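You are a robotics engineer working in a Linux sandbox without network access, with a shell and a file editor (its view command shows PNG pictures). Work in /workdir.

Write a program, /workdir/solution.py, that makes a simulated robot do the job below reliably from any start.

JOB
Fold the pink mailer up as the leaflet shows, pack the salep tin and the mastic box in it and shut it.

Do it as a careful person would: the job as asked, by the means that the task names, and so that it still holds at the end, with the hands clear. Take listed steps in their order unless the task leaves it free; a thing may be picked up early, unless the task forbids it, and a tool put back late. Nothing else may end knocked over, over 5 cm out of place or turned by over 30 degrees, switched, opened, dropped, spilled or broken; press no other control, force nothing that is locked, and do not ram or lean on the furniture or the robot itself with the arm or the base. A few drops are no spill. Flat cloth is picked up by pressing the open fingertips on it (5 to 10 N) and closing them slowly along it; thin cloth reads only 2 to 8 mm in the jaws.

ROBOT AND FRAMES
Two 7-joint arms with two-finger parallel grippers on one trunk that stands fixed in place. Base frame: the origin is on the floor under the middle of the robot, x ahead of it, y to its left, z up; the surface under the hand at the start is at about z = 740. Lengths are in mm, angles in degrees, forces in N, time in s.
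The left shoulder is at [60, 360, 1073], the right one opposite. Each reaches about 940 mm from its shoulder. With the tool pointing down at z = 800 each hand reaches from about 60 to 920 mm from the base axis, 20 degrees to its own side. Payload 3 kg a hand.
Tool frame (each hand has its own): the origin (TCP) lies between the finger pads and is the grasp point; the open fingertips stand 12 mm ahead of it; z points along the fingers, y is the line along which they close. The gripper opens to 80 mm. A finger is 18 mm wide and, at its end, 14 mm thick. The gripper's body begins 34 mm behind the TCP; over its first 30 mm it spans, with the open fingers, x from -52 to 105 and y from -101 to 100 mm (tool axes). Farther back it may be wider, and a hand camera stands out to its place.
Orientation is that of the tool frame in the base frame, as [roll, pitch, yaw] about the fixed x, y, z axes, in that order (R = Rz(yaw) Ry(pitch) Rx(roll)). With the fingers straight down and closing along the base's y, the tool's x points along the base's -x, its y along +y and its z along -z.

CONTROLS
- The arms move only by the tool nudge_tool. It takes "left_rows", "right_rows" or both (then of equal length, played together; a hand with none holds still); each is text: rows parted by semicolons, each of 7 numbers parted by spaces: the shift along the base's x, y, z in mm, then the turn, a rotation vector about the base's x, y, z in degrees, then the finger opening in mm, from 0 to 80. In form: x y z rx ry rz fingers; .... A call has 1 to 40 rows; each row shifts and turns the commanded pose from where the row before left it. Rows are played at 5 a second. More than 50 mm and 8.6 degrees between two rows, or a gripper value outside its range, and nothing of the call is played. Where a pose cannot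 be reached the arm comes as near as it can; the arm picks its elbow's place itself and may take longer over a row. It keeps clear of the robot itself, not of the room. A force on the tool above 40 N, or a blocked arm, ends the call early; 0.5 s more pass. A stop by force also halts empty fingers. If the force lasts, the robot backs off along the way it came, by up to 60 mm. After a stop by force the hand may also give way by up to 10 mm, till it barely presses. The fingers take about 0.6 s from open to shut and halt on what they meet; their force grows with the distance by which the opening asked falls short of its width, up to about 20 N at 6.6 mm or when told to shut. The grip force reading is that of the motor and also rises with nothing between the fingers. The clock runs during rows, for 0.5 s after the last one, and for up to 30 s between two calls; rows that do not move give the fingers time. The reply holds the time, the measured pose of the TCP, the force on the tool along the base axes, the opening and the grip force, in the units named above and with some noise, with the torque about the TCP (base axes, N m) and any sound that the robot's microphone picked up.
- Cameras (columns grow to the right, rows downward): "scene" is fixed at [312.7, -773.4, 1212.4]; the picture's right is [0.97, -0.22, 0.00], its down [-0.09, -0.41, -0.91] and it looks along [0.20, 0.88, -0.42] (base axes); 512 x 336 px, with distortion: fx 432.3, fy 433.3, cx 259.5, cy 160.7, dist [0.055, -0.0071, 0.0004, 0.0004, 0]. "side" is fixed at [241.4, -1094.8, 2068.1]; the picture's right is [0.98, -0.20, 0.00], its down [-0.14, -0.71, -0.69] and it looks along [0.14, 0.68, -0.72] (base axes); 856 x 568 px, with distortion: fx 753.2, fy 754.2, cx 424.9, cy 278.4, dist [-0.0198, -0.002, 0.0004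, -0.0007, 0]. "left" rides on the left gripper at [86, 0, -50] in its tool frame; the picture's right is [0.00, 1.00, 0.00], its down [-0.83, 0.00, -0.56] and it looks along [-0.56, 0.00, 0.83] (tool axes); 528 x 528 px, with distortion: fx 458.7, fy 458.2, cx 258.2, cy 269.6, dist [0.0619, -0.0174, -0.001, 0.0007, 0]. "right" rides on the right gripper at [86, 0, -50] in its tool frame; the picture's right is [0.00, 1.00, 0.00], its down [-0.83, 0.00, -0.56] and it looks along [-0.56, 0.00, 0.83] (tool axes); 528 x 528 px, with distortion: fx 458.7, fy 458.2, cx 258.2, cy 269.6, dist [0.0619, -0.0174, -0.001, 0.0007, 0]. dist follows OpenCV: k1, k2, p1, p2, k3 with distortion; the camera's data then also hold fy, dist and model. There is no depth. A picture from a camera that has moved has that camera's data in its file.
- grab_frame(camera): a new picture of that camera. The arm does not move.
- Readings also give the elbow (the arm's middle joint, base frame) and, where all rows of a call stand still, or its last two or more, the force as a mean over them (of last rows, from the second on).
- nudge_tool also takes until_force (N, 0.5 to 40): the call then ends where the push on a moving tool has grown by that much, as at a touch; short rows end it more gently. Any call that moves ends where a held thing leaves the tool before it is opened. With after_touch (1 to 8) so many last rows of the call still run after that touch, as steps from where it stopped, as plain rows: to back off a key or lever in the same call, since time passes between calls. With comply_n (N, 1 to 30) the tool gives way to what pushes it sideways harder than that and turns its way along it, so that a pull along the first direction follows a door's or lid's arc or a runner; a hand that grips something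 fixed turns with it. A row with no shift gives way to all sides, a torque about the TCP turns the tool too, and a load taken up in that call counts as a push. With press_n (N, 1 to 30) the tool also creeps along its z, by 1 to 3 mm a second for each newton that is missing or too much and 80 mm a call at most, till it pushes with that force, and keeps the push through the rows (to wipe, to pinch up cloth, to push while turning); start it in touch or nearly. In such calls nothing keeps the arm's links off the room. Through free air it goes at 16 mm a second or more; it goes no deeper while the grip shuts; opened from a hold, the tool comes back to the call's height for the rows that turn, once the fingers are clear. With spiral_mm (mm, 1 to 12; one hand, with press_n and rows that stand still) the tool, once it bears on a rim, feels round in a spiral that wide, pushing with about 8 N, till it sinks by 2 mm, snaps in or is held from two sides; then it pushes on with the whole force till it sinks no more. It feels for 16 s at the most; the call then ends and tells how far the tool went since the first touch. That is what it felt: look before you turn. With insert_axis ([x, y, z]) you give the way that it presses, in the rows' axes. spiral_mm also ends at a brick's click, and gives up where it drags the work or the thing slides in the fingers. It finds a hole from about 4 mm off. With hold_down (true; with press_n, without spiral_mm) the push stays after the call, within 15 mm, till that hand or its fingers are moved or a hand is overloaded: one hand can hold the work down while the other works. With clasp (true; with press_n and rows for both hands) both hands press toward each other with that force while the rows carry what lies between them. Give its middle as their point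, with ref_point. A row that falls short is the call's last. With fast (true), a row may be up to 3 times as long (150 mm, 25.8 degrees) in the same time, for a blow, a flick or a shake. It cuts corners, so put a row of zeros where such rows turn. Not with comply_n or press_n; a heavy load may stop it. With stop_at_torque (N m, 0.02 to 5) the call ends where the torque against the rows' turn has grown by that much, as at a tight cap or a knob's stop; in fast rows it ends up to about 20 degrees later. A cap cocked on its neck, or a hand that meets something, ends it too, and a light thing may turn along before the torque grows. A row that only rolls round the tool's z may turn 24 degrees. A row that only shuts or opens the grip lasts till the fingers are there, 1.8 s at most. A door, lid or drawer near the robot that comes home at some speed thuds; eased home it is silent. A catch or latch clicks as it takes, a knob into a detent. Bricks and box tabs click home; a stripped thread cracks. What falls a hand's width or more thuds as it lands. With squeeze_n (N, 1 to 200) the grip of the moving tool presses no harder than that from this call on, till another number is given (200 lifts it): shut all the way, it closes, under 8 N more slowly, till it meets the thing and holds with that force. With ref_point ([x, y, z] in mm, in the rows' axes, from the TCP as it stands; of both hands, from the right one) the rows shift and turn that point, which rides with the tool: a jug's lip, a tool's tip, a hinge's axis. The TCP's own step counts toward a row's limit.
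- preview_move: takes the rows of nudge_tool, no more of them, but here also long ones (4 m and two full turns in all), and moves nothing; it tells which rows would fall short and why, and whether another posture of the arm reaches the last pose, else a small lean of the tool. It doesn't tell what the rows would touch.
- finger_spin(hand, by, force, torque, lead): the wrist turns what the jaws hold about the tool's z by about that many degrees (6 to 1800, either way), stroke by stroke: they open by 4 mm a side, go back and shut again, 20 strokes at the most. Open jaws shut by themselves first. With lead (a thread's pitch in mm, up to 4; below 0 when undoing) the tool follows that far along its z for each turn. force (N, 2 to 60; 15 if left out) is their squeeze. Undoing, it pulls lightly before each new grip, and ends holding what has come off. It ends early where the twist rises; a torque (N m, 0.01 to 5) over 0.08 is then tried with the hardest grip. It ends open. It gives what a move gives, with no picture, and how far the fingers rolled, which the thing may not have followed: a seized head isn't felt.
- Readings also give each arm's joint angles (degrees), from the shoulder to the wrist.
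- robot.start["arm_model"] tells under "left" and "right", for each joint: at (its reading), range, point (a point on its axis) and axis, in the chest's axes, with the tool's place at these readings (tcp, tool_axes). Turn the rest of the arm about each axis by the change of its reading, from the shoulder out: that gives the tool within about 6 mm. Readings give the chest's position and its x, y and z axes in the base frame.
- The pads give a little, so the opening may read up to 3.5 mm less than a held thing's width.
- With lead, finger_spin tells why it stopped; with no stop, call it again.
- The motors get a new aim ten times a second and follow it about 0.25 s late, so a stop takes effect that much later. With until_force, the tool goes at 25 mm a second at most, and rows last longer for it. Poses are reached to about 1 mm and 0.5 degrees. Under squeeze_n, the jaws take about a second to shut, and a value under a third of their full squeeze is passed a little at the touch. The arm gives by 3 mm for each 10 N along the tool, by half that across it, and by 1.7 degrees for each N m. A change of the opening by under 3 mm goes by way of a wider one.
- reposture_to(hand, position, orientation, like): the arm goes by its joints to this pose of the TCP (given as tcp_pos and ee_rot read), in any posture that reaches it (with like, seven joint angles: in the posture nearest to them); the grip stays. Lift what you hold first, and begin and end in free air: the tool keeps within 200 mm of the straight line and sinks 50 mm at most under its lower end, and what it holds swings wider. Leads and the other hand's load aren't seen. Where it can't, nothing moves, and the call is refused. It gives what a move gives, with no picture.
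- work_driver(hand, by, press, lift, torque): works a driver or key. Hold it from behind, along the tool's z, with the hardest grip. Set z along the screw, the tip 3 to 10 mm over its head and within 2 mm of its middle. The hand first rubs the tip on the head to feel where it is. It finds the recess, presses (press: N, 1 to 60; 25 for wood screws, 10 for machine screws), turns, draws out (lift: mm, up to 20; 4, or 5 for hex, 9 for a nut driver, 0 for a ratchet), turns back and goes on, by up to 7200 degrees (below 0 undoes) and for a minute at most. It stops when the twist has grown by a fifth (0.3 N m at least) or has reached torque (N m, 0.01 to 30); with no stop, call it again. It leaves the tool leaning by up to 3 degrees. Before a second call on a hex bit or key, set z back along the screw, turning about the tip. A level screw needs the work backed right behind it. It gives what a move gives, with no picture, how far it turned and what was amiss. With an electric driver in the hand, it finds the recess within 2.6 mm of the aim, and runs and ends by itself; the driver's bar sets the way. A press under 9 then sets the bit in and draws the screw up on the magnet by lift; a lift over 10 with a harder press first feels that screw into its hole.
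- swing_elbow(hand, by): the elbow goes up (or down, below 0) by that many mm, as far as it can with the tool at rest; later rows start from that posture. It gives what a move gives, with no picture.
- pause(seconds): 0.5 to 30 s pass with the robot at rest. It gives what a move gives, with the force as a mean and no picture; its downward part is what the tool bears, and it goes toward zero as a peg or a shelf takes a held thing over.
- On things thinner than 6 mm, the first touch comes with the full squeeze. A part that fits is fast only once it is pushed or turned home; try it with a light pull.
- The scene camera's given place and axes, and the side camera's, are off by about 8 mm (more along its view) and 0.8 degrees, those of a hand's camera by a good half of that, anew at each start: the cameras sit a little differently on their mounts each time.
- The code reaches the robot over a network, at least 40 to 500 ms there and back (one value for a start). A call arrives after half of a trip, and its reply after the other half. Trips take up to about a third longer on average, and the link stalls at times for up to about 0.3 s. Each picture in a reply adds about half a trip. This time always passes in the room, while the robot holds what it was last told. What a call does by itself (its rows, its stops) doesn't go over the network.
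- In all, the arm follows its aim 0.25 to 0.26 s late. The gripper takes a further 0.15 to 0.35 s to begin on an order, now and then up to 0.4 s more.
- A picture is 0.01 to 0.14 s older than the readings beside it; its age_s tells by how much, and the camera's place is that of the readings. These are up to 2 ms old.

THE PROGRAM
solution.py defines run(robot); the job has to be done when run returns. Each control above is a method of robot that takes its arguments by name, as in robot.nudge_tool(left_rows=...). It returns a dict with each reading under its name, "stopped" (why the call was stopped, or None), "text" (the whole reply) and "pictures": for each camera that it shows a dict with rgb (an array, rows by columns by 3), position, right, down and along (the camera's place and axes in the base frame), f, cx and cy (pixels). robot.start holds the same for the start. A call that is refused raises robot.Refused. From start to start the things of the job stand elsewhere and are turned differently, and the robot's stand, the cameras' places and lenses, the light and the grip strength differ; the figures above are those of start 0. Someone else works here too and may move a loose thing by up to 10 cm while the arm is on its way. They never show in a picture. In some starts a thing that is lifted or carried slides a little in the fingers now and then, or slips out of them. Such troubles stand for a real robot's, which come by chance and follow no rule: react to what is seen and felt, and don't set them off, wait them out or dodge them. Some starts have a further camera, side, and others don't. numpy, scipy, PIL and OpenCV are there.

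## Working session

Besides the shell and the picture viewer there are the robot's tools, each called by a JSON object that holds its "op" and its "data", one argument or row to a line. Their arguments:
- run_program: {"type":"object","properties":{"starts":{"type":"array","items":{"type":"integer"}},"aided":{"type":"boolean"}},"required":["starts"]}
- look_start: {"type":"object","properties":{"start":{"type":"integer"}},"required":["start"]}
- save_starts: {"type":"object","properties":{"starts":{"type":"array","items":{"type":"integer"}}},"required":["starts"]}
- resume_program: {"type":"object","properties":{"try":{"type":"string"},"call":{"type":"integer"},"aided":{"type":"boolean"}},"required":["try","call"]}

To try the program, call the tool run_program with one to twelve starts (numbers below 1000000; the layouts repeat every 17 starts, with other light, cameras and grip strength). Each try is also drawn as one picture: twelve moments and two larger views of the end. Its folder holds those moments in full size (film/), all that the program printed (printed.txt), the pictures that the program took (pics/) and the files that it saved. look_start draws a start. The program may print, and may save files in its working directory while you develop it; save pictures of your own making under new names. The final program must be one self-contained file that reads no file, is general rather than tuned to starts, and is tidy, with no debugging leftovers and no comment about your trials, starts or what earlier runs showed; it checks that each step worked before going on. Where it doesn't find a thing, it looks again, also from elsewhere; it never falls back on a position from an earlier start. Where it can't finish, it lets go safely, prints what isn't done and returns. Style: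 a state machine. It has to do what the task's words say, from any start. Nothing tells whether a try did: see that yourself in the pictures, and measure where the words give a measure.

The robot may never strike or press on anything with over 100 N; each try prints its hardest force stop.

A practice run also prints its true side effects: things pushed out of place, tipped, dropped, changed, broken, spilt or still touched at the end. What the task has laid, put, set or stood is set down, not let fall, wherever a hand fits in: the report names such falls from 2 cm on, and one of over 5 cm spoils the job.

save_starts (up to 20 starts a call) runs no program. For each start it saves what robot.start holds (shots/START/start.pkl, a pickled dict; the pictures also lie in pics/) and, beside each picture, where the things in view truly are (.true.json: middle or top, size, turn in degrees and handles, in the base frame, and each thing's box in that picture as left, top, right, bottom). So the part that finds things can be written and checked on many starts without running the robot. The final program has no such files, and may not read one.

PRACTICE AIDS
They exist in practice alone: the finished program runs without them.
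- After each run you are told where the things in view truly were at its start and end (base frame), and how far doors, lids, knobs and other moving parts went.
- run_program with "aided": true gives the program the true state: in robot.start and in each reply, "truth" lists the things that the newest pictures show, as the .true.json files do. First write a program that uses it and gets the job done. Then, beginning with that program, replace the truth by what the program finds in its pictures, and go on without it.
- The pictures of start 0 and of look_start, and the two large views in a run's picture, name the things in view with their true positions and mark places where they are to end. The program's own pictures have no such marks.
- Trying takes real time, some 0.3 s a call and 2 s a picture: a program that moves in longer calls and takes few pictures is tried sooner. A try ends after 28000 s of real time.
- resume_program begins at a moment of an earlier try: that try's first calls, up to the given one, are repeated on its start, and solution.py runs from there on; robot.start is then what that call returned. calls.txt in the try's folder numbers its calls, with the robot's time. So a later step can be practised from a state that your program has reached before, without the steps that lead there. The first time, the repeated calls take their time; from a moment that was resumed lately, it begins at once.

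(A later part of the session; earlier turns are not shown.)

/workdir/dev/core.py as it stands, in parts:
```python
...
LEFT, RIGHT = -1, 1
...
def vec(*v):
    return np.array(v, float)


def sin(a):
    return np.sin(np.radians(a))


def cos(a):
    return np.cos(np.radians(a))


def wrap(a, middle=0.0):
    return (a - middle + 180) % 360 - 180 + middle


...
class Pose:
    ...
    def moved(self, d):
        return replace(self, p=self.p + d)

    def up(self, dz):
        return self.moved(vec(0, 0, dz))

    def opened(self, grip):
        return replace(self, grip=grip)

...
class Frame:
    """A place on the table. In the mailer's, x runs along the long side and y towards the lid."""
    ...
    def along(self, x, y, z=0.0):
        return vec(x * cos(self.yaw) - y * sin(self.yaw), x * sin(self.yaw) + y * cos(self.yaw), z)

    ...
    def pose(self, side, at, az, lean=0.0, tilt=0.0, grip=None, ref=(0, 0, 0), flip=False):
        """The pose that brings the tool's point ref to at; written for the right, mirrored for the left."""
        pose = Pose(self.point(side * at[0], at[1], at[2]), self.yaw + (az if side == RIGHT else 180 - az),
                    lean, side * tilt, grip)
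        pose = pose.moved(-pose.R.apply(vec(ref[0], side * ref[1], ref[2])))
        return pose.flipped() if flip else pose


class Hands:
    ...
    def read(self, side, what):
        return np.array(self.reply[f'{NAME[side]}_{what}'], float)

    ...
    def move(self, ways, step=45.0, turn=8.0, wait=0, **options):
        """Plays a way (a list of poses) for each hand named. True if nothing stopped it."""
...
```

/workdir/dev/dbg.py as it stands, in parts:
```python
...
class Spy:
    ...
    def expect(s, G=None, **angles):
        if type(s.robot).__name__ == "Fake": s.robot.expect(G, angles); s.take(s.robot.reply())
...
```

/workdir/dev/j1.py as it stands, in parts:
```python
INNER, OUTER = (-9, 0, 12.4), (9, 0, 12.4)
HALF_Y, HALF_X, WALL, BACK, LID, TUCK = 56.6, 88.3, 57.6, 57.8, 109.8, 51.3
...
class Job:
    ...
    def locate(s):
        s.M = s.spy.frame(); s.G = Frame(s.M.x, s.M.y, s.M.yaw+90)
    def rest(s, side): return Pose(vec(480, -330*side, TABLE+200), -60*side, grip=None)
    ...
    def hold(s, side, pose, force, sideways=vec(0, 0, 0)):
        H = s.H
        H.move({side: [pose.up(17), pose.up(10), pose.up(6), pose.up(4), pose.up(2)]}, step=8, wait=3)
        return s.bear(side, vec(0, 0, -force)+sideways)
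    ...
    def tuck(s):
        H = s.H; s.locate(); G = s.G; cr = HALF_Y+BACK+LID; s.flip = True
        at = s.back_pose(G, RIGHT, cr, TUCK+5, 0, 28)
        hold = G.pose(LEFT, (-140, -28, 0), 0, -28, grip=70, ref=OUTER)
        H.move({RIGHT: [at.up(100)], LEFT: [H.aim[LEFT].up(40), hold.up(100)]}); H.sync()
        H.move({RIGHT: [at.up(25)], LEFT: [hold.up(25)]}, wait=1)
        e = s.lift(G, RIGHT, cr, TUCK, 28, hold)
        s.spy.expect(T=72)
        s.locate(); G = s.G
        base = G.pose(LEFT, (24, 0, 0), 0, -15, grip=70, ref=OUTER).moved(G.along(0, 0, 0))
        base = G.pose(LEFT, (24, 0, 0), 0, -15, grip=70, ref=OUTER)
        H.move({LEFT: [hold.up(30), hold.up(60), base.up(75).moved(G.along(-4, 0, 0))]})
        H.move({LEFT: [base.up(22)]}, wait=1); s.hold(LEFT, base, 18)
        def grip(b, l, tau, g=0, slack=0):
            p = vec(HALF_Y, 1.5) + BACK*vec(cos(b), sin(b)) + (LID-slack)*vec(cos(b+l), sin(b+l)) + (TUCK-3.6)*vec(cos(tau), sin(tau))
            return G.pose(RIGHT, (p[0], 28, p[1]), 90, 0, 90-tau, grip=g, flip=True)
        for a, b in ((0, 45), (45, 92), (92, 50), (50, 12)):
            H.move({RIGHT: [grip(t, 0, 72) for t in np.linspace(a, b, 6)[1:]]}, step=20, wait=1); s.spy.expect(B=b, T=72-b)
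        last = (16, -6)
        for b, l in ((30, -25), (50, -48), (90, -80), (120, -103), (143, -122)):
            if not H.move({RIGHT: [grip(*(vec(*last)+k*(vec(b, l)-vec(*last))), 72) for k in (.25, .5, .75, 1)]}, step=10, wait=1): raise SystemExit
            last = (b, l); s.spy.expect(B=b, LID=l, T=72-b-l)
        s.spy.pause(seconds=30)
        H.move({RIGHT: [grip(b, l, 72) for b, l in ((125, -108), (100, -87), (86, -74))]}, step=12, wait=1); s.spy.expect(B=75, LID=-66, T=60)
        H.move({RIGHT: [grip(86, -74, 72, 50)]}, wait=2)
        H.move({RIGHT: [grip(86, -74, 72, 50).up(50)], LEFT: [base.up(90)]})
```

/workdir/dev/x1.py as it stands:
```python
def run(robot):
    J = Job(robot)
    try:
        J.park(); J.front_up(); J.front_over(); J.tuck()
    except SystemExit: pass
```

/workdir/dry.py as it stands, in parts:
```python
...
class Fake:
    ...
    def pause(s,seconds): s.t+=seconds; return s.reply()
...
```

```bash
cd /workdir; cat dev/model.py; cat dev/vis.py; cat dry.py; cat gaps.py; cat l.sh m.py d.sh b.sh
```

```text
"""Offline model: arm kinematics, hand shape, mailer panels, clearances, drawing."""
import numpy as np, pickle, cv2
from scipy.spatial.transform import Rotation as Rot
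AM = pickle.load(open('/workdir/shots/0/start.pkl','rb'))['arm_model']
def rodr(a, t):
    K = np.array([[0,-a[2],a[1]],[a[2],0,-a[0]],[-a[1],a[0],0]]); return np.eye(3)+np.sin(t)*K+(1-np.cos(t))*K@K
class Arm:
    def __init__(s, h):
        m = AM[h]; s.at = np.radians(m['at']); s.rng = np.radians(m['range']); s.P = np.array(m['point'])+[0,0,1073]
        s.ax = np.array(m['axis']); s.ax /= np.linalg.norm(s.ax,axis=1)[:,None]
        s.tcp = np.array(m['tcp'])+[0,0,1073]; s.R0 = np.array(m['tool_axes']).T
        s.nom = np.radians([0,0,0,125,0,55,0.]); s.h = h
    def fk(s, q):
        R = np.eye(3); t = np.zeros(3); P = []; X = []
        for i in range(7):
            P.append(R@s.P[i]+t); X.append(R@s.ax[i])
            Ri = rodr(s.ax[i], q[i]-s.at[i]); t = t+R@(s.P[i]-Ri@s.P[i]); R = R@Ri
        return R@s.tcp+t, R@s.R0, np.array(P), np.array(X)
    def ik(s, p, R, q=None, it=60):
        q = s.at.copy() if q is None else q.copy()
        for k in range(it):
            p0, R0, P, X = s.fk(q)
            e = np.r_[(p-p0)/300, Rot.from_matrix(R@R0.T).as_rotvec()]
            J = np.vstack([np.cross(X, p0-P).T/300, X.T]); n = np.linalg.norm(e)
            if n > 0.3: e *= 0.3/n
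            Ji = J.T@np.linalg.inv(J@J.T+1e-4*np.eye(6))
            pull = (s.nom-q)*np.array([.2,0,1,0,.15,0,0])*(0.25 if k < it-8 else 0)
            dq = Ji@e+(np.eye(7)-Ji@J)@pull
            q = np.clip(q+dq, s.rng[:,0], s.rng[:,1])
            if n < 1e-4 and np.abs(dq).max() < 3e-3: break
        p0, R0, P, X = s.fk(q)
        return q, np.linalg.norm(p-p0), np.degrees(Rot.from_matrix(R@R0.T).magnitude())
ARMS = {h: Arm(h) for h in ('left','right')}
def boxes(g):
    B = [('slab',(0,0,-67),(20,102,33)), ('block',(-42,0,-62.5),(12,20,18.5)), ('cam',(90,0,-64),(16,14,16)), ('stick',(50,0,-85),(30,5,14)), ('bump',(0,-45,-128),(22,50,22))]
    for s in (1,-1):
        B += [('tip',(0,s*(g/2+7),2.7),(9,7,9.7)), ('shank',(0,s*(g/2+13),-14),(10,7,7)), ('shank',(0,s*(g/2+17),-27),(10.5,10,7))]
    return B
def box_pts(c, h, d=6):
    ax = [np.linspace(-h[i],h[i],max(2,int(2*h[i]/d)+1)) for i in range(3)]
    G = np.stack(np.meshgrid(*ax,indexing='ij'),-1).reshape(-1,3)
    return G[(np.abs(np.abs(G)-h)<1e-6).any(1)]+c
def box_sdf(P, c, h):
    d = np.abs(P-c)-h; return np.linalg.norm(np.maximum(d,0),axis=1)+np.minimum(d.max(1),0)
def seg_sdf(P, a, b, r):
    t = np.clip((P-a)@(b-a)/max((b-a)@(b-a),1e-9),0,1); return np.linalg.norm(P-a-t[:,None]*(b-a),axis=1)-r
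class Hand:
    def __init__(s, h, p, R, g, q=None, exact=False):
        s.h, s.p, s.R, s.g = h, np.array(p,float), R.as_matrix(), g
        s.q, s.ep, s.er = (q, 0, 0) if exact else ARMS[h].ik(s.p, s.R, q); _,_,P,X = ARMS[h].fk(s.q)
        T = lambda v: s.R@np.array(v,float)+s.p
        f = X[4]*np.sign(X[4]@(P[5]-P[3])); W = P[4]+f*(f@(P[5]-P[4])); a = X[5]*(1 if h == 'right' else -1)
        s.caps = [('l7',T([0,0,-145]),T([0,0,-250]),45), ('l6',W-a*5,W+a*25,46), ('l6',W,T([0,0,-207]),44), ('hub',W+a*75,W+a*85,48), ('fore',W+a*88,W+a*75-f*190,34), ('fore',W+a*20-f*230,W-f*370,56), ('upper',P[0],P[3],65)]
        s.B = boxes(g)
    def sdf(s, P):
        L = (P-s.p)@s.R
        D = [box_sdf(L,np.array(c),np.array(h)) for n,c,h in s.B]+[seg_sdf(P,a,b,r) for n,a,b,r in s.caps]
        D = np.array(D); i,j = np.unravel_index(D.argmin(),D.shape); return D[i,j], ([b[0] for b in s.B]+[c[0] for c in s.caps])[i], j
    def part_dist(s, P):
        L = (P-s.p)@s.R; out = {}
        for n,c,h in s.B: out[n] = min(out.get(n,1e9), box_sdf(L,np.array(c),np.array(h)).min())
        for n,a,b,r in s.caps: out[n] = min(out.get(n,1e9), seg_sdf(P,a,b,r).min())
        return out
    def lowest(s, edge=0):
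        T = lambda P: np.minimum(box_sdf(P,np.array([edge+500,0,700]),np.array([500,900,40])), box_sdf(P,np.array([0,0,700]),np.array([165,900,40]))).min()
        out = [(T(box_pts(np.array(c),np.array(h),8)@s.R.T+s.p),n) for n,c,h in s.B if n not in ('tip','shank')]+[(T(np.linspace(a,b,8))-r,n) for n,a,b,r in s.caps]
        return min(out)
def hand_gap(a, b):
    best = (1e9,)
    for u,v in ((a,b),(b,a)):
        for n,c,h in u.B:
            d,m,_ = v.sdf(box_pts(np.array(c),np.array(h),10)@u.R.T+u.p); best = min(best,(d,u.h[0]+'.'+n,v.h[0]+'.'+m))
        for n,p,q,r in u.caps:
            d,m,_ = v.sdf(np.linspace(p,q,20)); best = min(best,(d-r,u.h[0]+'.'+n,v.h[0]+'.'+m))
    return best
# panels: name -> (parent, hinge point, hinge axis, polygon) in the flat blank's frame
def panels():
    P = {'base': (None,None,None,[(-88.3,-56.6),(88.3,-56.6),(88.3,56.6),(-88.3,56.6)]),
         'F': ('base',(0,-56.6),(-1,0),[(-85,-56.6),(85,-56.6),(85,-114.2),(-85,-114.2)]),
         'B': ('base',(0,56.6),(1,0),[(-85,56.6),(85,56.6),(85,114.4),(-85,114.4)]),
         'LID': ('B',(0,114.4),(1,0),[(-77,114.4),(77,114.4),(77,224.2),(-77,224.2)]),
         'T': ('LID',(0,224.2),(1,0),[(-72.3,224.2),(72.3,224.2),(72.3,254),(66,269),(50,275.5),(-50,275.5),(-66,269),(-72.3,254)])}
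    for k,s in (('l',-1),('r',1)):
        m = lambda pts,t=1: [(s*x,t*y) for x,y in pts]
        ear = [(85,58.7),(134,58.7),(137,62),(137,96),(113,110),(85,112)]
        P[k+'fe'] = ('F',(s*85,0),(0,-s),m(ear,-1)); P[k+'be'] = ('B',(s*85,0),(0,-s),m(ear))
        P[k+'o'] = ('base',(s*88.3,0),(0,-s),m([(88.3,-57.5),(146.4,-57.5),(146.4,57.5),(88.3,57.5)]))
        P[k+'t'] = (k+'o',(s*146.4,0),(0,-s),m([(146.4,-53.5),(153.1,-53.3),(153.1,53.3),(146.4,53.5)]))
        P[k+'i'] = (k+'t',(s*153.1,0),(0,-s),m([(153.1,-53.3),(208.5,-50.3),(208.5,50.3),(153.1,53.3)]))
        P[k+'w'] = ('LID',(s*77,0),(0,-s),m([(77,117.5),(92,122),(110,139),(125.8,164),(125.8,201),(77,217)]))
    return P
PAN = panels()
def fold(ang):
    T = {}
    for n,(par,pt,ax,poly) in PAN.items():
        if par is None: T[n] = (np.eye(3),np.array([0,0,1.5])); continue
        R,t = T[par]; Ri = rodr(np.array([*ax,0.]),np.radians(ang.get(n,0))); c = np.array([*pt,0.])
        T[n] = (R@Ri, t+R@(c-Ri@c))
    return T
_PTS = {}
for n,v in PAN.items():
    poly = np.array(v[3],np.float32); lo,hi = poly.min(0),poly.max(0)
    g = [(x,y) for x in np.arange(lo[0],hi[0],5) for y in np.arange(lo[1],hi[1],5) if cv2.pointPolygonTest(poly,(float(x),float(y)),False)>=0]
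    for a,b in zip(poly,np.roll(poly,-1,0)): g += list(np.linspace(a,b,int(np.linalg.norm(a-b)/3)+2))
    _PTS[n] = np.c_[np.array(g),np.zeros(len(g))]
class Scene:
    def __init__(s, o=(520,0,740), yaw=-90, edge=0):
        s.edge = edge
        s.o = np.array(o,float); s.Q = Rot.from_euler('z',yaw,degrees=True); s.q = {'left':None,'right':None}
    def check(s, ang, hands, tag='', lim=12, draw=None):
        T = fold(ang); H = {}
        for h,(p,R,g) in hands.items():
            H[h] = Hand(h, s.o+s.Q.apply(np.array(p,float)), s.Q*R, g, s.q[h]); s.q[h] = H[h].q
        out = tag
        if len(H) == 2: d = hand_gap(H['left'],H['right']); out += ' gap %.0f %s/%s' % d
        for h,a in H.items():
            out += ' | %s' % h[0]
            mg = np.degrees(np.minimum(a.q-ARMS[h].rng[:,0],ARMS[h].rng[:,1]-a.q))
            if a.ep > 1 or a.er > .5: out += ' UNREACH %.0f %.0f' % (a.ep,a.er)
            if mg.min() < 15: out += ' j%d@%.0f' % (mg.argmin()+1, np.degrees(a.q[mg.argmin()]))
            lo = a.lowest(s.edge)
            if lo[0] < lim: out += ' table:%s %.0f' % (lo[1],lo[0])
            for n,(R,t) in T.items():
                for part,d in a.part_dist(s.o+s.Q.apply(_PTS[n]@R.T+t)).items():
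                    if d-1.5 < (lim if part not in ('tip','shank') else 3): out += ' %s-%s %.0f' % (part,n,d-1.5)
        print(out); s.last = (T,H)
        if draw is not None: draw.append(s.draw(tag))
        return H
    def draw(s, tag='', views=((1,0,0,0,0,1),(0,1,0,0,0,1),(1,0,0,0,1,0)), sc=0.8):
        T,H = s.last; ims = []
        for v in views:
            im = np.full((340,440,3),255,np.uint8); M = np.array(v,float).reshape(2,3); c0 = np.array([220,320 if v[5] else 200])
            px = lambda P: np.round(c0+(np.atleast_2d(P)@M.T)*[sc,-sc]).astype(np.int32)
            L = lambda P: s.Q.inv().apply(P-s.o)
            if v[5]: cv2.line(im,(0,320),(440,320),(150,150,150))
            for h,a in H.items():
                col = (0,120,255) if h=='left' else (0,150,0)
                for n,c,hh in a.B: cv2.polylines(im,[cv2.convexHull(px(L(box_pts(np.array(c),np.array(hh),500)@a.R.T+a.p)))],True,col)
                for n,p,q,r in a.caps[:4]:
                    u = np.linspace(0,6.28,20); C = np.c_[np.cos(u),np.sin(u)]*r*sc
                    cv2.polylines(im,[cv2.convexHull(np.vstack([px(L(p))+C,px(L(q))+C]).astype(np.int32))],True,tuple(int(x*.4+150) for x in col))
            for n,(R,t) in T.items(): cv2.polylines(im,[px(np.c_[np.array(PAN[n][3]),np.zeros(len(PAN[n][3]))]@R.T+t)],True,(220,0,80))
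            cv2.putText(im,tag,(4,14),0,.45,(0,0,0)); ims.append(im)
        return np.hstack(ims)
import numpy as np, json, cv2
from PIL import Image
def load(path):
    c=json.load(open(path+'.json')); c['rgb']=np.array(Image.open(path+'.png').convert('RGB')); return c
def project(c,P):
    P=np.asarray(P,float)-np.array(c['position'])
    z=P@np.array(c['along']); x=P@np.array(c['right'])/z; y=P@np.array(c['down'])/z
    k1,k2,p1,p2,k3=c.get('dist',[0]*5); r2=x*x+y*y; d=1+k1*r2+k2*r2*r2+k3*r2**3
    xd=x*d+2*p1*x*y+p2*(r2+2*x*x); yd=y*d+p1*(r2+2*y*y)+2*p2*x*y
    return np.stack([c['f']*xd+c['cx'],c.get('fy',c['f'])*yd+c['cy']],-1)
def rectify(c,o,yaw,xr,yr,s,z):
    xs=np.arange(xr[0],xr[1],1/s); ys=np.arange(yr[1],yr[0],-1/s)
    X,Y=np.meshgrid(xs,ys); a=np.radians(yaw)
    P=np.stack([o[0]+X*np.cos(a)-Y*np.sin(a),o[1]+X*np.sin(a)+Y*np.cos(a),np.full_like(X,z)],-1)
    uv=project(c,P).astype(np.float32)
    return cv2.remap(c['rgb'],uv[...,0],uv[...,1],cv2.INTER_CUBIC)
"""dry.py START [yaw x y]: plays solution.py on a kinematic stand-in and reports clearances."""
import sys, pickle, json, runpy, copy; sys.path.insert(0,'dev')
from model import *
EDGES=[240,380,450,305,300,354,293,293,390,300,293,307,248,280,430,353,396]
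class Refused(Exception): pass
class Fake:
    Refused=Refused
    def __init__(s,n):
        s.start=pickle.load(open('shots/%d/start.pkl'%n,'rb')); s.edge=EDGES[n]; s.t=0; s.ang={}
        s.truth=[t for t in json.load(open('shots/%d/pics/000_side.true.json'%n))['things'] if t['name'] in('pink mailer','salep tin','mastic box')]
        s.start['truth']=s.truth
        s.P={h:[np.array(s.start[h+'_tcp_pos'],float),Rot.from_euler('xyz',s.start[h+'_ee_rot'],degrees=True),s.start[h+'_opening']] for h in ARMS}
        s.q={h:np.radians(s.start[h+'_joint angles']) for h in ARMS}
    def expect(s,F,ang):
        m=[t for t in s.truth if t['name']=='pink mailer'][0]
        if F is not None: m['centre']=[F.x,F.y,741]; m['yaw']=F.yaw
        s.ang.update(ang)
    def reply(s,txt=''):
        r=dict(clock=s.t,stopped=None,text=txt,truth=s.truth,pictures=s.start['pictures'])
        for h,(p,R,g) in s.P.items():
            r.update({h+'_tcp_pos':p.tolist(),h+'_ee_rot':R.as_euler('xyz',degrees=True).tolist(),h+'_opening':g,h+'_force':[0,0,0],h+'_grip_force':0,h+'_wrist_torque':[0,0,0],h+'_joint angles':np.degrees(s.q[h]).tolist()})
        return r
    def grab_frame(s,camera): return s.reply()
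    def pause(s,seconds): s.t+=seconds; return s.reply()
    def nudge_tool(s,**kw):
        rows={h:np.array([[float(v) for v in r.split()] for r in kw[h+'_rows'].split(';')]) for h in ARMS if h+'_rows' in kw}
        n=len(next(iter(rows.values()))); assert n<=40; worst={}
        def note(k,v,txt):
            if k not in worst or v<worst[k][0]: worst[k]=(v,txt)
        m=[t for t in s.truth if t['name']=='pink mailer'][0]; o=np.array([*m['centre'][:2],740.]); Q=Rot.from_euler('z',m['yaw'],degrees=True)
        for i in range(n):
            for h,R in rows.items():
                assert np.linalg.norm(R[i,:3])<=50.01 and np.linalg.norm(R[i,3:6])<=8.6 and 0<=R[i,6]<=80, R[i]
                s.P[h]=[s.P[h][0]+R[i,:3],Rot.from_rotvec(R[i,3:6],degrees=True)*s.P[h][1],R[i,6]]
            if i%3 and i<n-1: continue
            H={h:Hand(h,*s.P[h],s.q[h]) for h in ARMS}
            for h in H: s.q[h]=H[h].q
            d=hand_gap(H['left'],H['right'])
            if d[0]<(-15 if 'hub' in d[1]+d[2] else 20): note('gap',d[0],'GAP %.0f %s/%s@%d'%(*d,i))
            for h in rows:
                a=H[h]; mg=np.degrees(np.minimum(a.q-ARMS[h].rng[:,0],ARMS[h].rng[:,1]-a.q))
                if a.ep>1 or a.er>.5: note(h+'u',-a.ep,'UNREACH %s %.0f %.0f@%d'%(h[0],a.ep,a.er,i))
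                if mg.min()<5: note(h+'j',mg.min(),'%s.j%d=%.0f@%d'%(h[0],mg.argmin()+1,np.degrees(a.q[mg.argmin()]),i))
                lo=a.lowest(s.edge)
                if lo[0]<10: note(h+'t',lo[0],'%s.%s-table %.0f@%d'%(h[0],lo[1],lo[0],i))
                for k,(R,t) in fold(s.ang).items():
                    for part,d in a.part_dist(o+Q.apply(_PTS[k]@R.T+t)).items():
                        if part not in('tip','shank') and d-1.5<5: note(h+k,d,'%s.%s-%s %.0f@%d'%(h[0],part,k,d-1.5,i))
        s.t+=n*.2+.8
        return s.reply('; '.join(v[1] for v in worst.values()))
from model import _PTS
runpy.run_path('solution.py')['run'](Fake(int(sys.argv[1])))
"""gaps.py RUN [limit]: hand-hand gaps and joint margins from the logged joint angles."""
import sys, glob; sys.path.insert(0,'dev')
from model import *
lim=float(sys.argv[2]) if len(sys.argv)>2 else 25
for d in sorted(glob.glob('runs/'+sys.argv[1]+'*')):
    out=[]
    for row in np.atleast_2d(np.loadtxt(d+'/q.txt')):
        H={}
        for h,v in (('left',row[1:9]),('right',row[9:17])):
            q=np.radians(v[:7]); p,R,_,_=ARMS[h].fk(q); H[h]=Hand(h,p,Rot.from_matrix(R),v[7],q,True)
            mg=np.degrees(np.minimum(q-ARMS[h].rng[:,0],ARMS[h].rng[:,1]-q))
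            if mg.min()<5: out.append('#%d %s.j%d=%.0f'%(row[0],h[0],mg.argmin()+1,v[mg.argmin()]))
        g=hand_gap(H['left'],H['right'])
        if g[0]<lim: out.append('#%d %.0f %s/%s'%(row[0],*g))
    print(d,'; '.join(out))
#!/bin/bash
# l.sh RUN_START from to
awk -v a=${2:-0} -v b=${3:-9999} '/^#/{n=substr($1,2)+0} n>=a && n<=b' runs/$1*/log.txt | sed -E 's/stopped in row ([0-9]+) \((.)[a-z ]*\): the force on the tool passed.*/STOP row \1 \2/; s/stopped in row ([0-9]+) \((.)[a-z ]*\): the force on the tool changed.*/touch \1/; s/ +/ /g; s/#([0-9]+) ([a-z_]+):[0-9]+ t=[0-9]+/\1 \2/; s/\| \|/|/; s/ 74[12] y/ y/; s/ t0 / /; s/\.[0-9] ?\|/ |/' | cut -c1-${W:-190}
import sys,glob
from PIL import Image
# montage: m.py rundir [cols] [size] [first] [last]
d=sys.argv[1]; cols=int(sys.argv[2]) if len(sys.argv)>2 else 3; sz=int(sys.argv[3]) if len(sys.argv)>3 else 500
fs=[f for f in sorted(glob.glob(glob.glob('runs/'+d+'*')[0]+'/pics/*.png')) if not f.split('/')[-1].startswith('000_')]
a=int(sys.argv[4]) if len(sys.argv)>4 else 0; b=int(sys.argv[5]) if len(sys.argv)>5 else len(fs)
fs=fs[a:b]; print([f.split('/')[-1] for f in fs])
ims=[Image.open(f).convert('RGB') for f in fs]
ims=[i.resize((sz,int(sz*i.size[1]/i.size[0])),Image.LANCZOS) for i in ims]
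h=max(i.size[1] for i in ims)
W=Image.new('RGB',(sz*cols,h*((len(ims)+cols-1)//cols)))
for k,i in enumerate(ims): W.paste(i,((k%cols)*sz,(k//cols)*h))
W.save('pics/m.png')
#!/bin/bash
for s in "$@"; do echo "== $s"; python3 dry.py $s 2>&1 | grep -E "GAP|UNREACH|\.j[0-9]|table|Error|line |\.[a-z0-9]+-[A-Za-z]+ " | sed 's/t=.*| m [^y]*y[-0-9]* t[^ ]*/ /' | cut -c1-200; done
#!/bin/bash
cd /workdir; cat dev/core.py dev/dbg.py "$@" > solution.py; python3 -m py_compile solution.py
```

View /workdir/start0/pics/000_side.png

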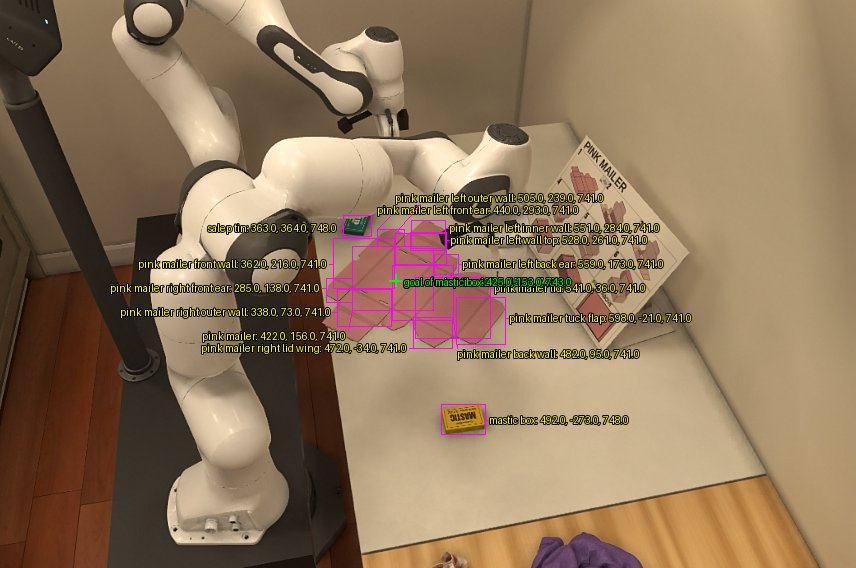

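```bash
cd /workdir; cat shots/0/pics/*side*.true.json | head -150; ls pics runs
```

```text
{"time_s": 0.0, "things": [{"name": "pink mailer", "centre": [422.0, 156.0, 741.0], "size": [176.0, 113.0, 3.0], "yaw": -135.0, "tilt": 0, "foot_top_z": [740.0, 743.0], "box": [352, 246, 433, 310]}, {"name": "salep tin", "centre": [363.0, 364.0, 748.0], "size": [95.0, 56.0, 17.0], "yaw": -112.0, "tilt": 0, "foot_top_z": [740.0, 757.0], "box": [343, 215, 371, 236]}, {"name": "pink mailer inside", "top": [425.0, 153.0, 743.0], "size": [132.0, 86.0], "yaw": -135.0}, {"name": "mastic box", "centre": [492.0, -273.0, 748.0], "size": [80.0, 50.0, 17.0], "yaw": 178.0, "tilt": 0, "foot_top_z": [740.0, 757.0], "box": [441, 404, 485, 434]}, {"name": "pink mailer left front ear", "centre": [440.0, 293.0, 741.0], "handles": [[457.0, 304.0, 741.0]], "moves": "turns", "axis": [0.7, -0.71, 0.0], "pivot": [421.0, 277.0, 741.0], "now": -0.0, "shut_open": [90.0, 0.0], "box": [377, 229, 404, 246]}, {"name": "pink mailer left wall top", "centre": [528.0, 261.0, 741.0], "moves": "turns", "axis": [0.7, -0.71, 0.0], "pivot": [526.0, 259.0, 741.0], "now": 0.0, "shut_open": [90.0, 0.0], "box": [410, 232, 446, 250]}, {"name": "pink mailer left inner wall", "centre": [551.0, 284.0, 741.0], "handles": [[565.0, 298.0, 741.0]], "moves": "turns", "axis": [0.7, -0.71, 0.0], "pivot": [530.0, 264.0, 741.0], "now": 0.0, "shut_open": [90.0, 0.0], "box": [411, 220, 445, 248]}, {"name": "pink mailer left outer wall", "centre": [505.0, 239.0, 741.0], "moves": "turns", "axis": [0.7, -0.71, 0.0], "pivot": [484.0, 218.0, 741.0], "now": -0.0, "shut_open": [90.0, 0.0], "box": [395, 233, 446, 264]}, {"name": "pink mailer front wall", "centre": [362.0, 216.0, 741.0], "moves": "turns", "axis": [0.71, 0.7, 0.0], "pivot": [382.0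, 196.0, 741.0], "now": 0.0, "shut_open": [90.0, 0.0], "box": [333, 238, 394, 288]}, {"name": "pink mailer left back ear", "centre": [559.0, 173.0, 741.0], "handles": [[570.0, 190.0, 741.0]], "moves": "turns", "axis": [0.7, -0.71, 0.0], "pivot": [543.0, 154.0, 741.0], "now": 0.0, "shut_open": [90.0, 0.0], "box": [434, 254, 458, 274]}, {"name": "pink mailer tuck flap", "centre": [598.0, -21.0, 741.0], "handles": [[610.0, -34.0, 741.0]], "moves": "turns", "axis": [-0.71, -0.7, 0.0], "pivot": [580.0, -3.0, 741.0], "now": -0.0, "shut_open": [90.0, 0.0], "box": [456, 297, 505, 344]}, {"name": "pink mailer right lid wing", "centre": [472.0, -34.0, 741.0], "handles": [[466.0, -57.0, 741.0]], "moves": "turns", "axis": [-0.7, 0.71, 0.0], "pivot": [485.0, -18.0, 741.0], "now": 0.0, "shut_open": [90.0, 0.0], "box": [413, 317, 452, 348]}, {"name": "pink mailer back wall", "centre": [482.0, 95.0, 741.0], "moves": "turns", "axis": [-0.71, -0.7, 0.0], "pivot": [462.0, 116.0, 741.0], "now": -0.0, "shut_open": [90.0, 0.0], "box": [392, 265, 453, 320]}, {"name": "pink mailer lid", "centre": [541.0, 36.0, 741.0], "moves": "turns", "axis": [-0.71, -0.7, 0.0], "pivot": [503.0, 75.0, 741.0], "now": -0.0, "shut_open": [90.0, 0.0], "box": [415, 277, 490, 338]}, {"name": "pink mailer right front ear", "centre": [285.0, 138.0, 741.0], "handles": [[273.0, 121.0, 741.0]], "moves": "turns", "axis": [-0.7, 0.71, 0.0], "pivot": [301.0, 157.0, 741.0], "now": -0.0, "shut_open": [90.0, 0.0], "box": [326, 278, 352, 302]}, {"name": "pink mailer right outer wall", "centre": [338.0, 73.0, 741.0], "moves": "turns", "axis": [-0.7, 0.71, 0.0], "pivot": [359.0, 94.0, 741.0], "now": -0.0, "shut_open": [90.0, 0.0], "box": [337, 289, 391, 326]}]}pics:
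a.png
b.png
m.png
scenes.png

runs:
002_start0
003_start16
004_start16
005_start16
006_start16
007_start16
008_start16
009_start16
010_start16
011_start16
012_start16
013_start2
014_start2
015_start2
016_start2
017_start2
018_start2
019_start2
020_start2
021_start2
022_start5
023_start5
024_start12
024_start16
025_start15
025_start2
025_start32
026_start13
026_start15
026_start2
026_start8
027_start2
028_start0
028_start12
028_start8
029_start12
029_start8
030_start12
030_start6
030_start7
031_start15
032_start0
032_start12
032_start14
032_start6
033_start12
033_start14
033_start6
034_start15
035_start12
035_start14
035_start15
036_start14
037_start12
037_start2
```

```bash
cd /workdir; W=170 ./l.sh 037_start2 | grep -v -E "bear|touch|park" | tail -42; cat dev/x4.py
```

```text
5 hold R[-25.6 27.3 17.9] f[-0.4 -1.0 1.2] g70 | m 635 33 y173 
9 lift L[37.5 -127.8 12.5] f[-0.0 -3.0 1.6] g0 | m 636 33 y173 
dz -0.0 error 0.2 load 4.8
14 lift L[37.7 -116.0 47.9] f[1.5 -8.2 0.6] g0 | F=37 | m 636 32 y173 
15 lift L[38.3 -104.5 58.8] f[-0.1 -0.5 -0.4] g50 | F=14 | m 636 32 y173 
16 lift L[36.7 -95.6 21.8] f[0.0 -0.4 0.2] g50 | F=14 | m 636 32 y173 
17 lift L[37.4 -91.1 28.7] f[-0.1 -2.9 -1.3] g41 | F=21 | m 636 28 y174 STOP row 7 r
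18 lift L[37.0 -95.8 45.8] f[1.1 -2.3 -1.3] g25 | F=30 B=2 | m 636 12 744 y174 t2 stopped in row 7 (left hand): the held thing left the tool; the commanded pose is now th
19 lift L[36.5 -98.5 53.2] f[-2.4 -1.3 -0.9] g5 | F=41 B=2 | m 636 8 744 y175 t2 
20 front_up R[115.3 350.6 212.3] f[0.0 0.5 0.5] g69 | F=36 B=3 | m 633 4 747 y174 t3 
21 front_up L[36.3 -103.0 55.1] f[-0.0 -0.6 0.7] g4 | F=34 B=4 | m 602 21 747 y-180 t5 
22 front_up L[35.0 -105.8 54.9] f[0.7 -0.2 0.3] g69 | F=18 | m 601 18 y-179 
23 front_up L[117.8 -313.1 200.6] f[0.7 0.3 -0.2] g69 | F=18 rw=1 | m 601 18 y-179 
24 front_over L[1.1 -137.9 96.4] f[0.9 0.2 0.5] g29.9 R[-4.4 68.3 126.0] f[0.2 0.1 0.2] g69 | F=18 rw=1 | m 601 18 y-179 
25 front_over L[-0.8 -136.9 24.8] f[-0.0 -0.8 -0.1] g29.9 R[1.3 62.5 39.1] f[0.7 -0.8 0.0] g69 | F=18 rw=1 | m 601 18 y-179 
26 hold R[1.6 62.7 17.7] f[0.3 0.9 3.5] g70 | F=18 rw=1 | m 601 18 y-179 
29 front_over L[0.4 -34.7 40.4] f[0.7 -2.8 9.4] g30 | F=140 lfe=-5 rfe=-5 rw=1 | m 603 14 y-180 
30 front_over | F=141 lfe=-10 rfe=-10 rw=1 | m 603 14 y-180 
31 front_over L[0.9 -110.6 104.1] f[-0.2 -0.2 -0.7] g29 | F=84 rw=1 | m 603 14 y-180 
32 front_over R[1.7 159.6 113.5] f[0.0 0.5 -0.7] g70 | F=84 rw=1 | m 603 14 y-180 
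33 tuck L[24.8 143.4 115.9] f[-0.1 -0.9 0.3] g70.0 R[-25.5 294.0 111.3] f[0.1 0.4 0.3] g0 | F=84 rw=1 | m 603 14 y-180 
34 tuck L[29.5 140.1 40.5] f[0.2 -0.8 -0.2] g70.0 R[-28.8 293.9 38.1] f[0.3 -0.7 -0.5] g0 | F=84 rw=1 | m 603 14 y-180 
38 hold L[30.5 140.4 17.8] f[-0.6 0.0 2.6] g69 | F=84 rw=1 | m 603 14 y-180 
42 lift R[-26.6 290.4 12.5] f[0.4 4.7 5.5] g0 | F=84 rw=1 | m 603 14 y-180 
dz -0.3 error 1.7 load 2.2
48 lift R[-27.6 278.7 43.6] f[0.8 6.2 -0.3] g0 | F=84 T=35 | m 602 15 y-179 
49 lift R[-27.4 265.1 57.5] f[-0.7 -0.3 -0.5] g49 | F=84 T=12 | m 602 15 y-179 
50 lift R[-27.0 256.0 20.0] f[0.1 -0.2 -0.3] g49 | F=84 T=12 | m 602 15 y-179 
51 lift R[-27.0 239.8 54.1] f[-0.7 2.5 -2.5] g10 | F=84 T=69 | m 601 16 y-179 
52 lift R[-26.8 237.5 48.9] f[0.2 2.7 -0.7] g10 | F=84 T=70 | m 601 16 y-179 
53 lift R[-26.3 239.7 48.3] f[-2.2 1.3 0.9] g2 | F=84 T=71 | m 601 16 y-179 
54 tuck L[3.7 -22.1 88.0] f[-0.1 0.9 0.5] g70 | F=84 T=70 | m 604 17 y-180 
55 tuck L[4.7 -18.7 36.4] f[-0.8 0.2 1.1] g70 | F=84 T=70 | m 604 17 y-180 
56 hold L[4.3 -19.0 17.0] f[0.5 0.8 3.3] g70 | F=84 T=70 | m 604 17 y-180 
62 tuck R[-26.0 189.4 165.5] f[1.4 1.4 -1.4] g2 | F=84 B=37 LID=12 T=24 | m 605 17 y-179 
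63 tuck R[-25.9 66.3 216.3] f[-3.1 0.9 -1.3] g2 | F=84 B=86 LID=7 T=-20 | m 605 17 y-180 
64 tuck R[-25.5 179.0 177.1] f[3.1 2.1 2.6] g2 | F=84 B=47 LID=5 T=20 | m 605 17 y-179 
65 tuck R[-26.1 236.2 82.5] f[1.8 2.3 2.5] g2 | F=84 B=11 LID=2 T=58 | m 605 17 y-179 
66 tuck R[-26.6 234.7 86.9] f[1.0 6.6 2.7] g2 | F=84 B=12 LID=2 T=59 | m 605 18 y-179 
67 tuck R[-26.7 226.7 98.0] f[-0.4 13.0 3.7] g3 | F=84 B=15 LID=2 T=61 | m 605 19 y-179 
68 tuck R[-26.5 186.6 128.3] f[-1.5 11.3 7.3] g10 | F=84 B=22 LID=9 T=83 | m 605 19 y-179 
69 tuck R[-24.3 164.2 130.3] f[0.4 1.8 1.7] g0 | F=84 B=28 LID=2 T=110 | m 603 33 y-178 stopped in row 5 (right hand): the held thing left the tool; the commanded pose is
def run(robot):
    J = Job(robot)
    try: J.tuck()
    except SystemExit: pass
```

```bash
cd /workdir; python3 - <<'E'
s=open('dev/j1.py').read()
i=s.index("        s.spy.expect(T=72)")
s=s[:i]+'''        s.spy.expect(T=72)
        s.locate(); G = s.G; M = s.M
        base = G.pose(LEFT, (24, 0, 0), 0, -15, grip=70, ref=OUTER)
        H.move({LEFT: [hold.up(30), hold.up(60), base.up(75).moved(G.along(-4, 0, 0))]})
        H.move({LEFT: [base.up(22)]}, wait=1); s.hold(LEFT, base, 16)
        def grip(M, b, tau, g=0, slack=0):
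            p = vec(HALF_Y, 1.5) + (BACK+LID-slack)*vec(cos(b), sin(b)) + (TUCK-3.6)*vec(cos(tau), sin(tau))
            return Frame(M.x, M.y, M.yaw+90).pose(RIGHT, (p[0], 28, p[1]), 90, 0, 90-tau, grip=g, flip=True)
        H.move({RIGHT: [grip(M, t, 72+max(t-60, 0)*.5) for t in np.linspace(0, 92, 12)[1:]]}, step=25, wait=1); s.spy.expect(B=92, T=-4)
        H.move({RIGHT: [grip(M, b, t) for b, t in ((80, 80), (62, 70), (45, 60))]}, step=25, wait=1); s.spy.expect(B=45, T=15)
        goal = Frame(float(np.clip(s.edge+110, 520, 560)), 0, 270)
        strip = goal.pose(LEFT, (188, 0, 0), 0, -20, grip=70, ref=OUTER)
        H.move({LEFT: [base.up(30), base.up(80), s.rest(LEFT)]})
        mid = lambda k: Frame(M.x+(goal.x-M.x)*k, M.y+(goal.y-M.y)*k, M.yaw+wrap(goal.yaw-M.yaw)*k)
        H.move({RIGHT: [grip(mid(k), 45, 60).up(4) for k in np.linspace(0, 1, 14)]+[grip(goal, 45, 60)]}, step=25, wait=1); s.spy.expect(goal)
        H.move({LEFT: [strip.up(100), strip.up(25)]}, wait=1); s.hold(LEFT, strip, 16)
        tau = lambda b: np.interp(b, (45, 92, 148), (60, 88, 122))
        for a, b in ((45, 80), (80, 115), (115, 148)):
            H.move({RIGHT: [grip(goal, t, tau(t)) for t in np.linspace(a, b, 6)[1:]]}, step=20, wait=1); s.spy.expect(B=b, T=tau(b)-b)
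        s.spy.pause(seconds=30)
        H.move({RIGHT: [grip(goal, t, tau(t)-8) for t in np.linspace(148, 86, 8)[1:]]}, step=25, wait=1); s.spy.expect(B=85, T=-5)
        H.move({RIGHT: [H.aim[RIGHT].opened(50)]}, wait=2)
        H.move({RIGHT: [H.aim[RIGHT].up(40), H.aim[RIGHT].up(40).moved(vec(0, -200, 0)), s.rest(RIGHT)]})
'''
open('dev/j2.py','w').write(s)
E
./b.sh dev/j2.py dev/x1.py; ./d.sh 15 2 14
```

```text
== 15
#16 hold:232   r.cam-table 10@6
#20 lift:257   GAP 18 r.block/l.slab@5
#21 lift:259   GAP 18 r.block/l.slab@3
#31 front_over:288   GAP -22 l.hub/r.hub@23
#33 front_over:289   GAP -22 l.hub/r.hub@0
#35 tuck:296   GAP -29 l.hub/r.hub@6
#38 hold:232   l.cam-table 10@6
#43 lift:259   GAP -21 l.hub/r.hub@3
#49 tuck:307   GAP -11 r.slab/l.l7@15
#50 tuck:308   GAP 13 r.slab/l.l7@0
#52 tuck:313   UNREACH r 273 54@12; r.j2=99@12
#54 hold:232   GAP -69 l.l6/r.l6@6
#55 tuck:317   UNREACH r 316 63@0
== 2
#4 hold:232   r.cam-table 10@6
#8 lift:257   GAP 19 r.block/l.slab@5
#9 lift:259   GAP 19 r.block/l.slab@0
#23 tuck:296   GAP -24 l.hub/r.hub@6
#26 hold:232   l.cam-table 10@6
#31 lift:259   GAP 16 l.block/r.slab@15
#32 lift:260   GAP 16 r.slab/l.block@1
#33 lift:261   GAP 16 r.slab/l.block@0
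#34 tuck:302   GAP 16 r.slab/l.block@0
#37 tuck:307   GAP -11 r.slab/l.l7@15
#38 tuck:308   GAP 13 r.slab/l.l7@0
#40 tuck:313   UNREACH r 339 73@15; r.j4=6@9
#43 tuck:317   UNREACH r 314 67@3; GAP -40 r.l6/l.fore@3
== 14
#16 hold:232   l.cam-table 10@6
#21 lift:259   r.j7=-205@17
#22 lift:260   r.j7=-205@1
#23 lift:261   r.j7=-206@3
#25 front_up:278   r.j7=-206@0
#35 tuck:296   GAP -24 l.hub/r.hub@6
#38 hold:232   l.cam-table 10@6
#43 lift:259   GAP 16 l.block/r.slab@15
#44 lift:260   GAP 16 l.block/r.slab@1
#45 lift:261   GAP 16 r.slab/l.block@0
#46 tuck:302   GAP 16 l.block/r.slab@0
#49 tuck:307   GAP -11 r.slab/l.l7@15
#50 tuck:308   GAP 13 r.slab/l.l7@0
#52 tuck:313   UNREACH r 340 56@12
#55 tuck:317   UNREACH r 257 45@6; r.j2=99@6
#56 tuck:317   UNREACH r 241 66@0; r.j2=99@0; r.l6-LID -30@0; r.l6-T -45@0; r.l6-lw -15@3; GAP -38 l.hub/r.l6@10
#57 tuck:317   GAP -59 l.hub/r.l6@3; UNREACH r 141 96@0; r.j2=99@0; r.l6-lw -1@0
#59 tuck:319   GAP -61 l.hub/r.l6@3; UNREACH r 238 59@14; r.j2=99@0
#60 tuck:320   UNREACH r 238 59@0; r.j2=99@0; r.hub-LID -21@2; r.hub-T -40@2; r.hub-lw -14@0
#61 tuck:321   UNREACH r 266 63@0; r.j2=99@0; r.hub-LID -20@0; r.hub-T -41@0; r.hub-lw -13@0
```

```bash
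cd /workdir; python3 - <<'E'
s=open('dev/j2.py').read()
i=s.index("        base = G.pose(LEFT, (24, 0, 0)")
s=s[:i]+'''        H.move({LEFT: [hold.up(30), hold.up(80), s.rest(LEFT)]})
        def grip(M, b, tau, g=0, slack=0):
            p = vec(HALF_Y, 1.5) + (BACK+LID-slack)*vec(cos(b), sin(b)) + (TUCK-3.6)*vec(cos(tau), sin(tau))
            return Frame(M.x, M.y, M.yaw+90).pose(RIGHT, (p[0], 28, p[1]), 90, 0, 90-tau, grip=g, flip=True)
        goal = Frame(float(np.clip(s.edge+100, 520, 550)), -60, 270)
        strip = goal.pose(LEFT, (188, 0, 0), 0, -20, grip=70, ref=OUTER)
        mid = lambda k: Frame(M.x+(goal.x-M.x)*k, M.y+(goal.y-M.y)*k, M.yaw+wrap(goal.yaw-M.yaw)*k)
        H.move({RIGHT: [grip(mid(k), 0, 72+20*min(1, 3*k)).up(5) for k in np.linspace(0, 1, 18)]+[grip(goal, 0, 92)]}, step=25, wait=1); s.spy.expect(goal, T=92)
        H.move({LEFT: [strip.up(100), strip.up(25)]}, wait=1); s.hold(LEFT, strip, 16)
        tau = lambda b: np.interp(b, (0, 80, 148), (92, 92, 122))
        for a, b in ((0, 20), (20, 45), (45, 80), (80, 115), (115, 148)):
            H.move({RIGHT: [grip(goal, t, tau(t)) for t in np.linspace(a, b, 6)[1:]]}, step=20, wait=1); s.spy.expect(B=b, T=tau(b)-b)
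        s.spy.pause(seconds=30)
        H.move({RIGHT: [grip(goal, t, tau(t)-8) for t in np.linspace(148, 86, 8)[1:]]}, step=25, wait=1); s.spy.expect(B=85, T=-5)
        H.move({RIGHT: [H.aim[RIGHT].opened(50)]}, wait=2)
        H.move({RIGHT: [H.aim[RIGHT].up(40), H.aim[RIGHT].up(40).moved(vec(0, -200, 0)), s.rest(RIGHT)]})
'''
open('dev/j2.py','w').write(s)
E
./b.sh dev/j2.py dev/x1.py; ./d.sh 15 2 | grep -v -E "lift|hold"
```

```text
== 15
#31 front_over:288   GAP -22 l.hub/r.hub@23
#33 front_over:289   GAP -22 l.hub/r.hub@0
#35 tuck:296   GAP -29 l.hub/r.hub@6
== 2
#23 tuck:296   GAP -24 l.hub/r.hub@6
#34 tuck:301   GAP 16 r.slab/l.block@0
```

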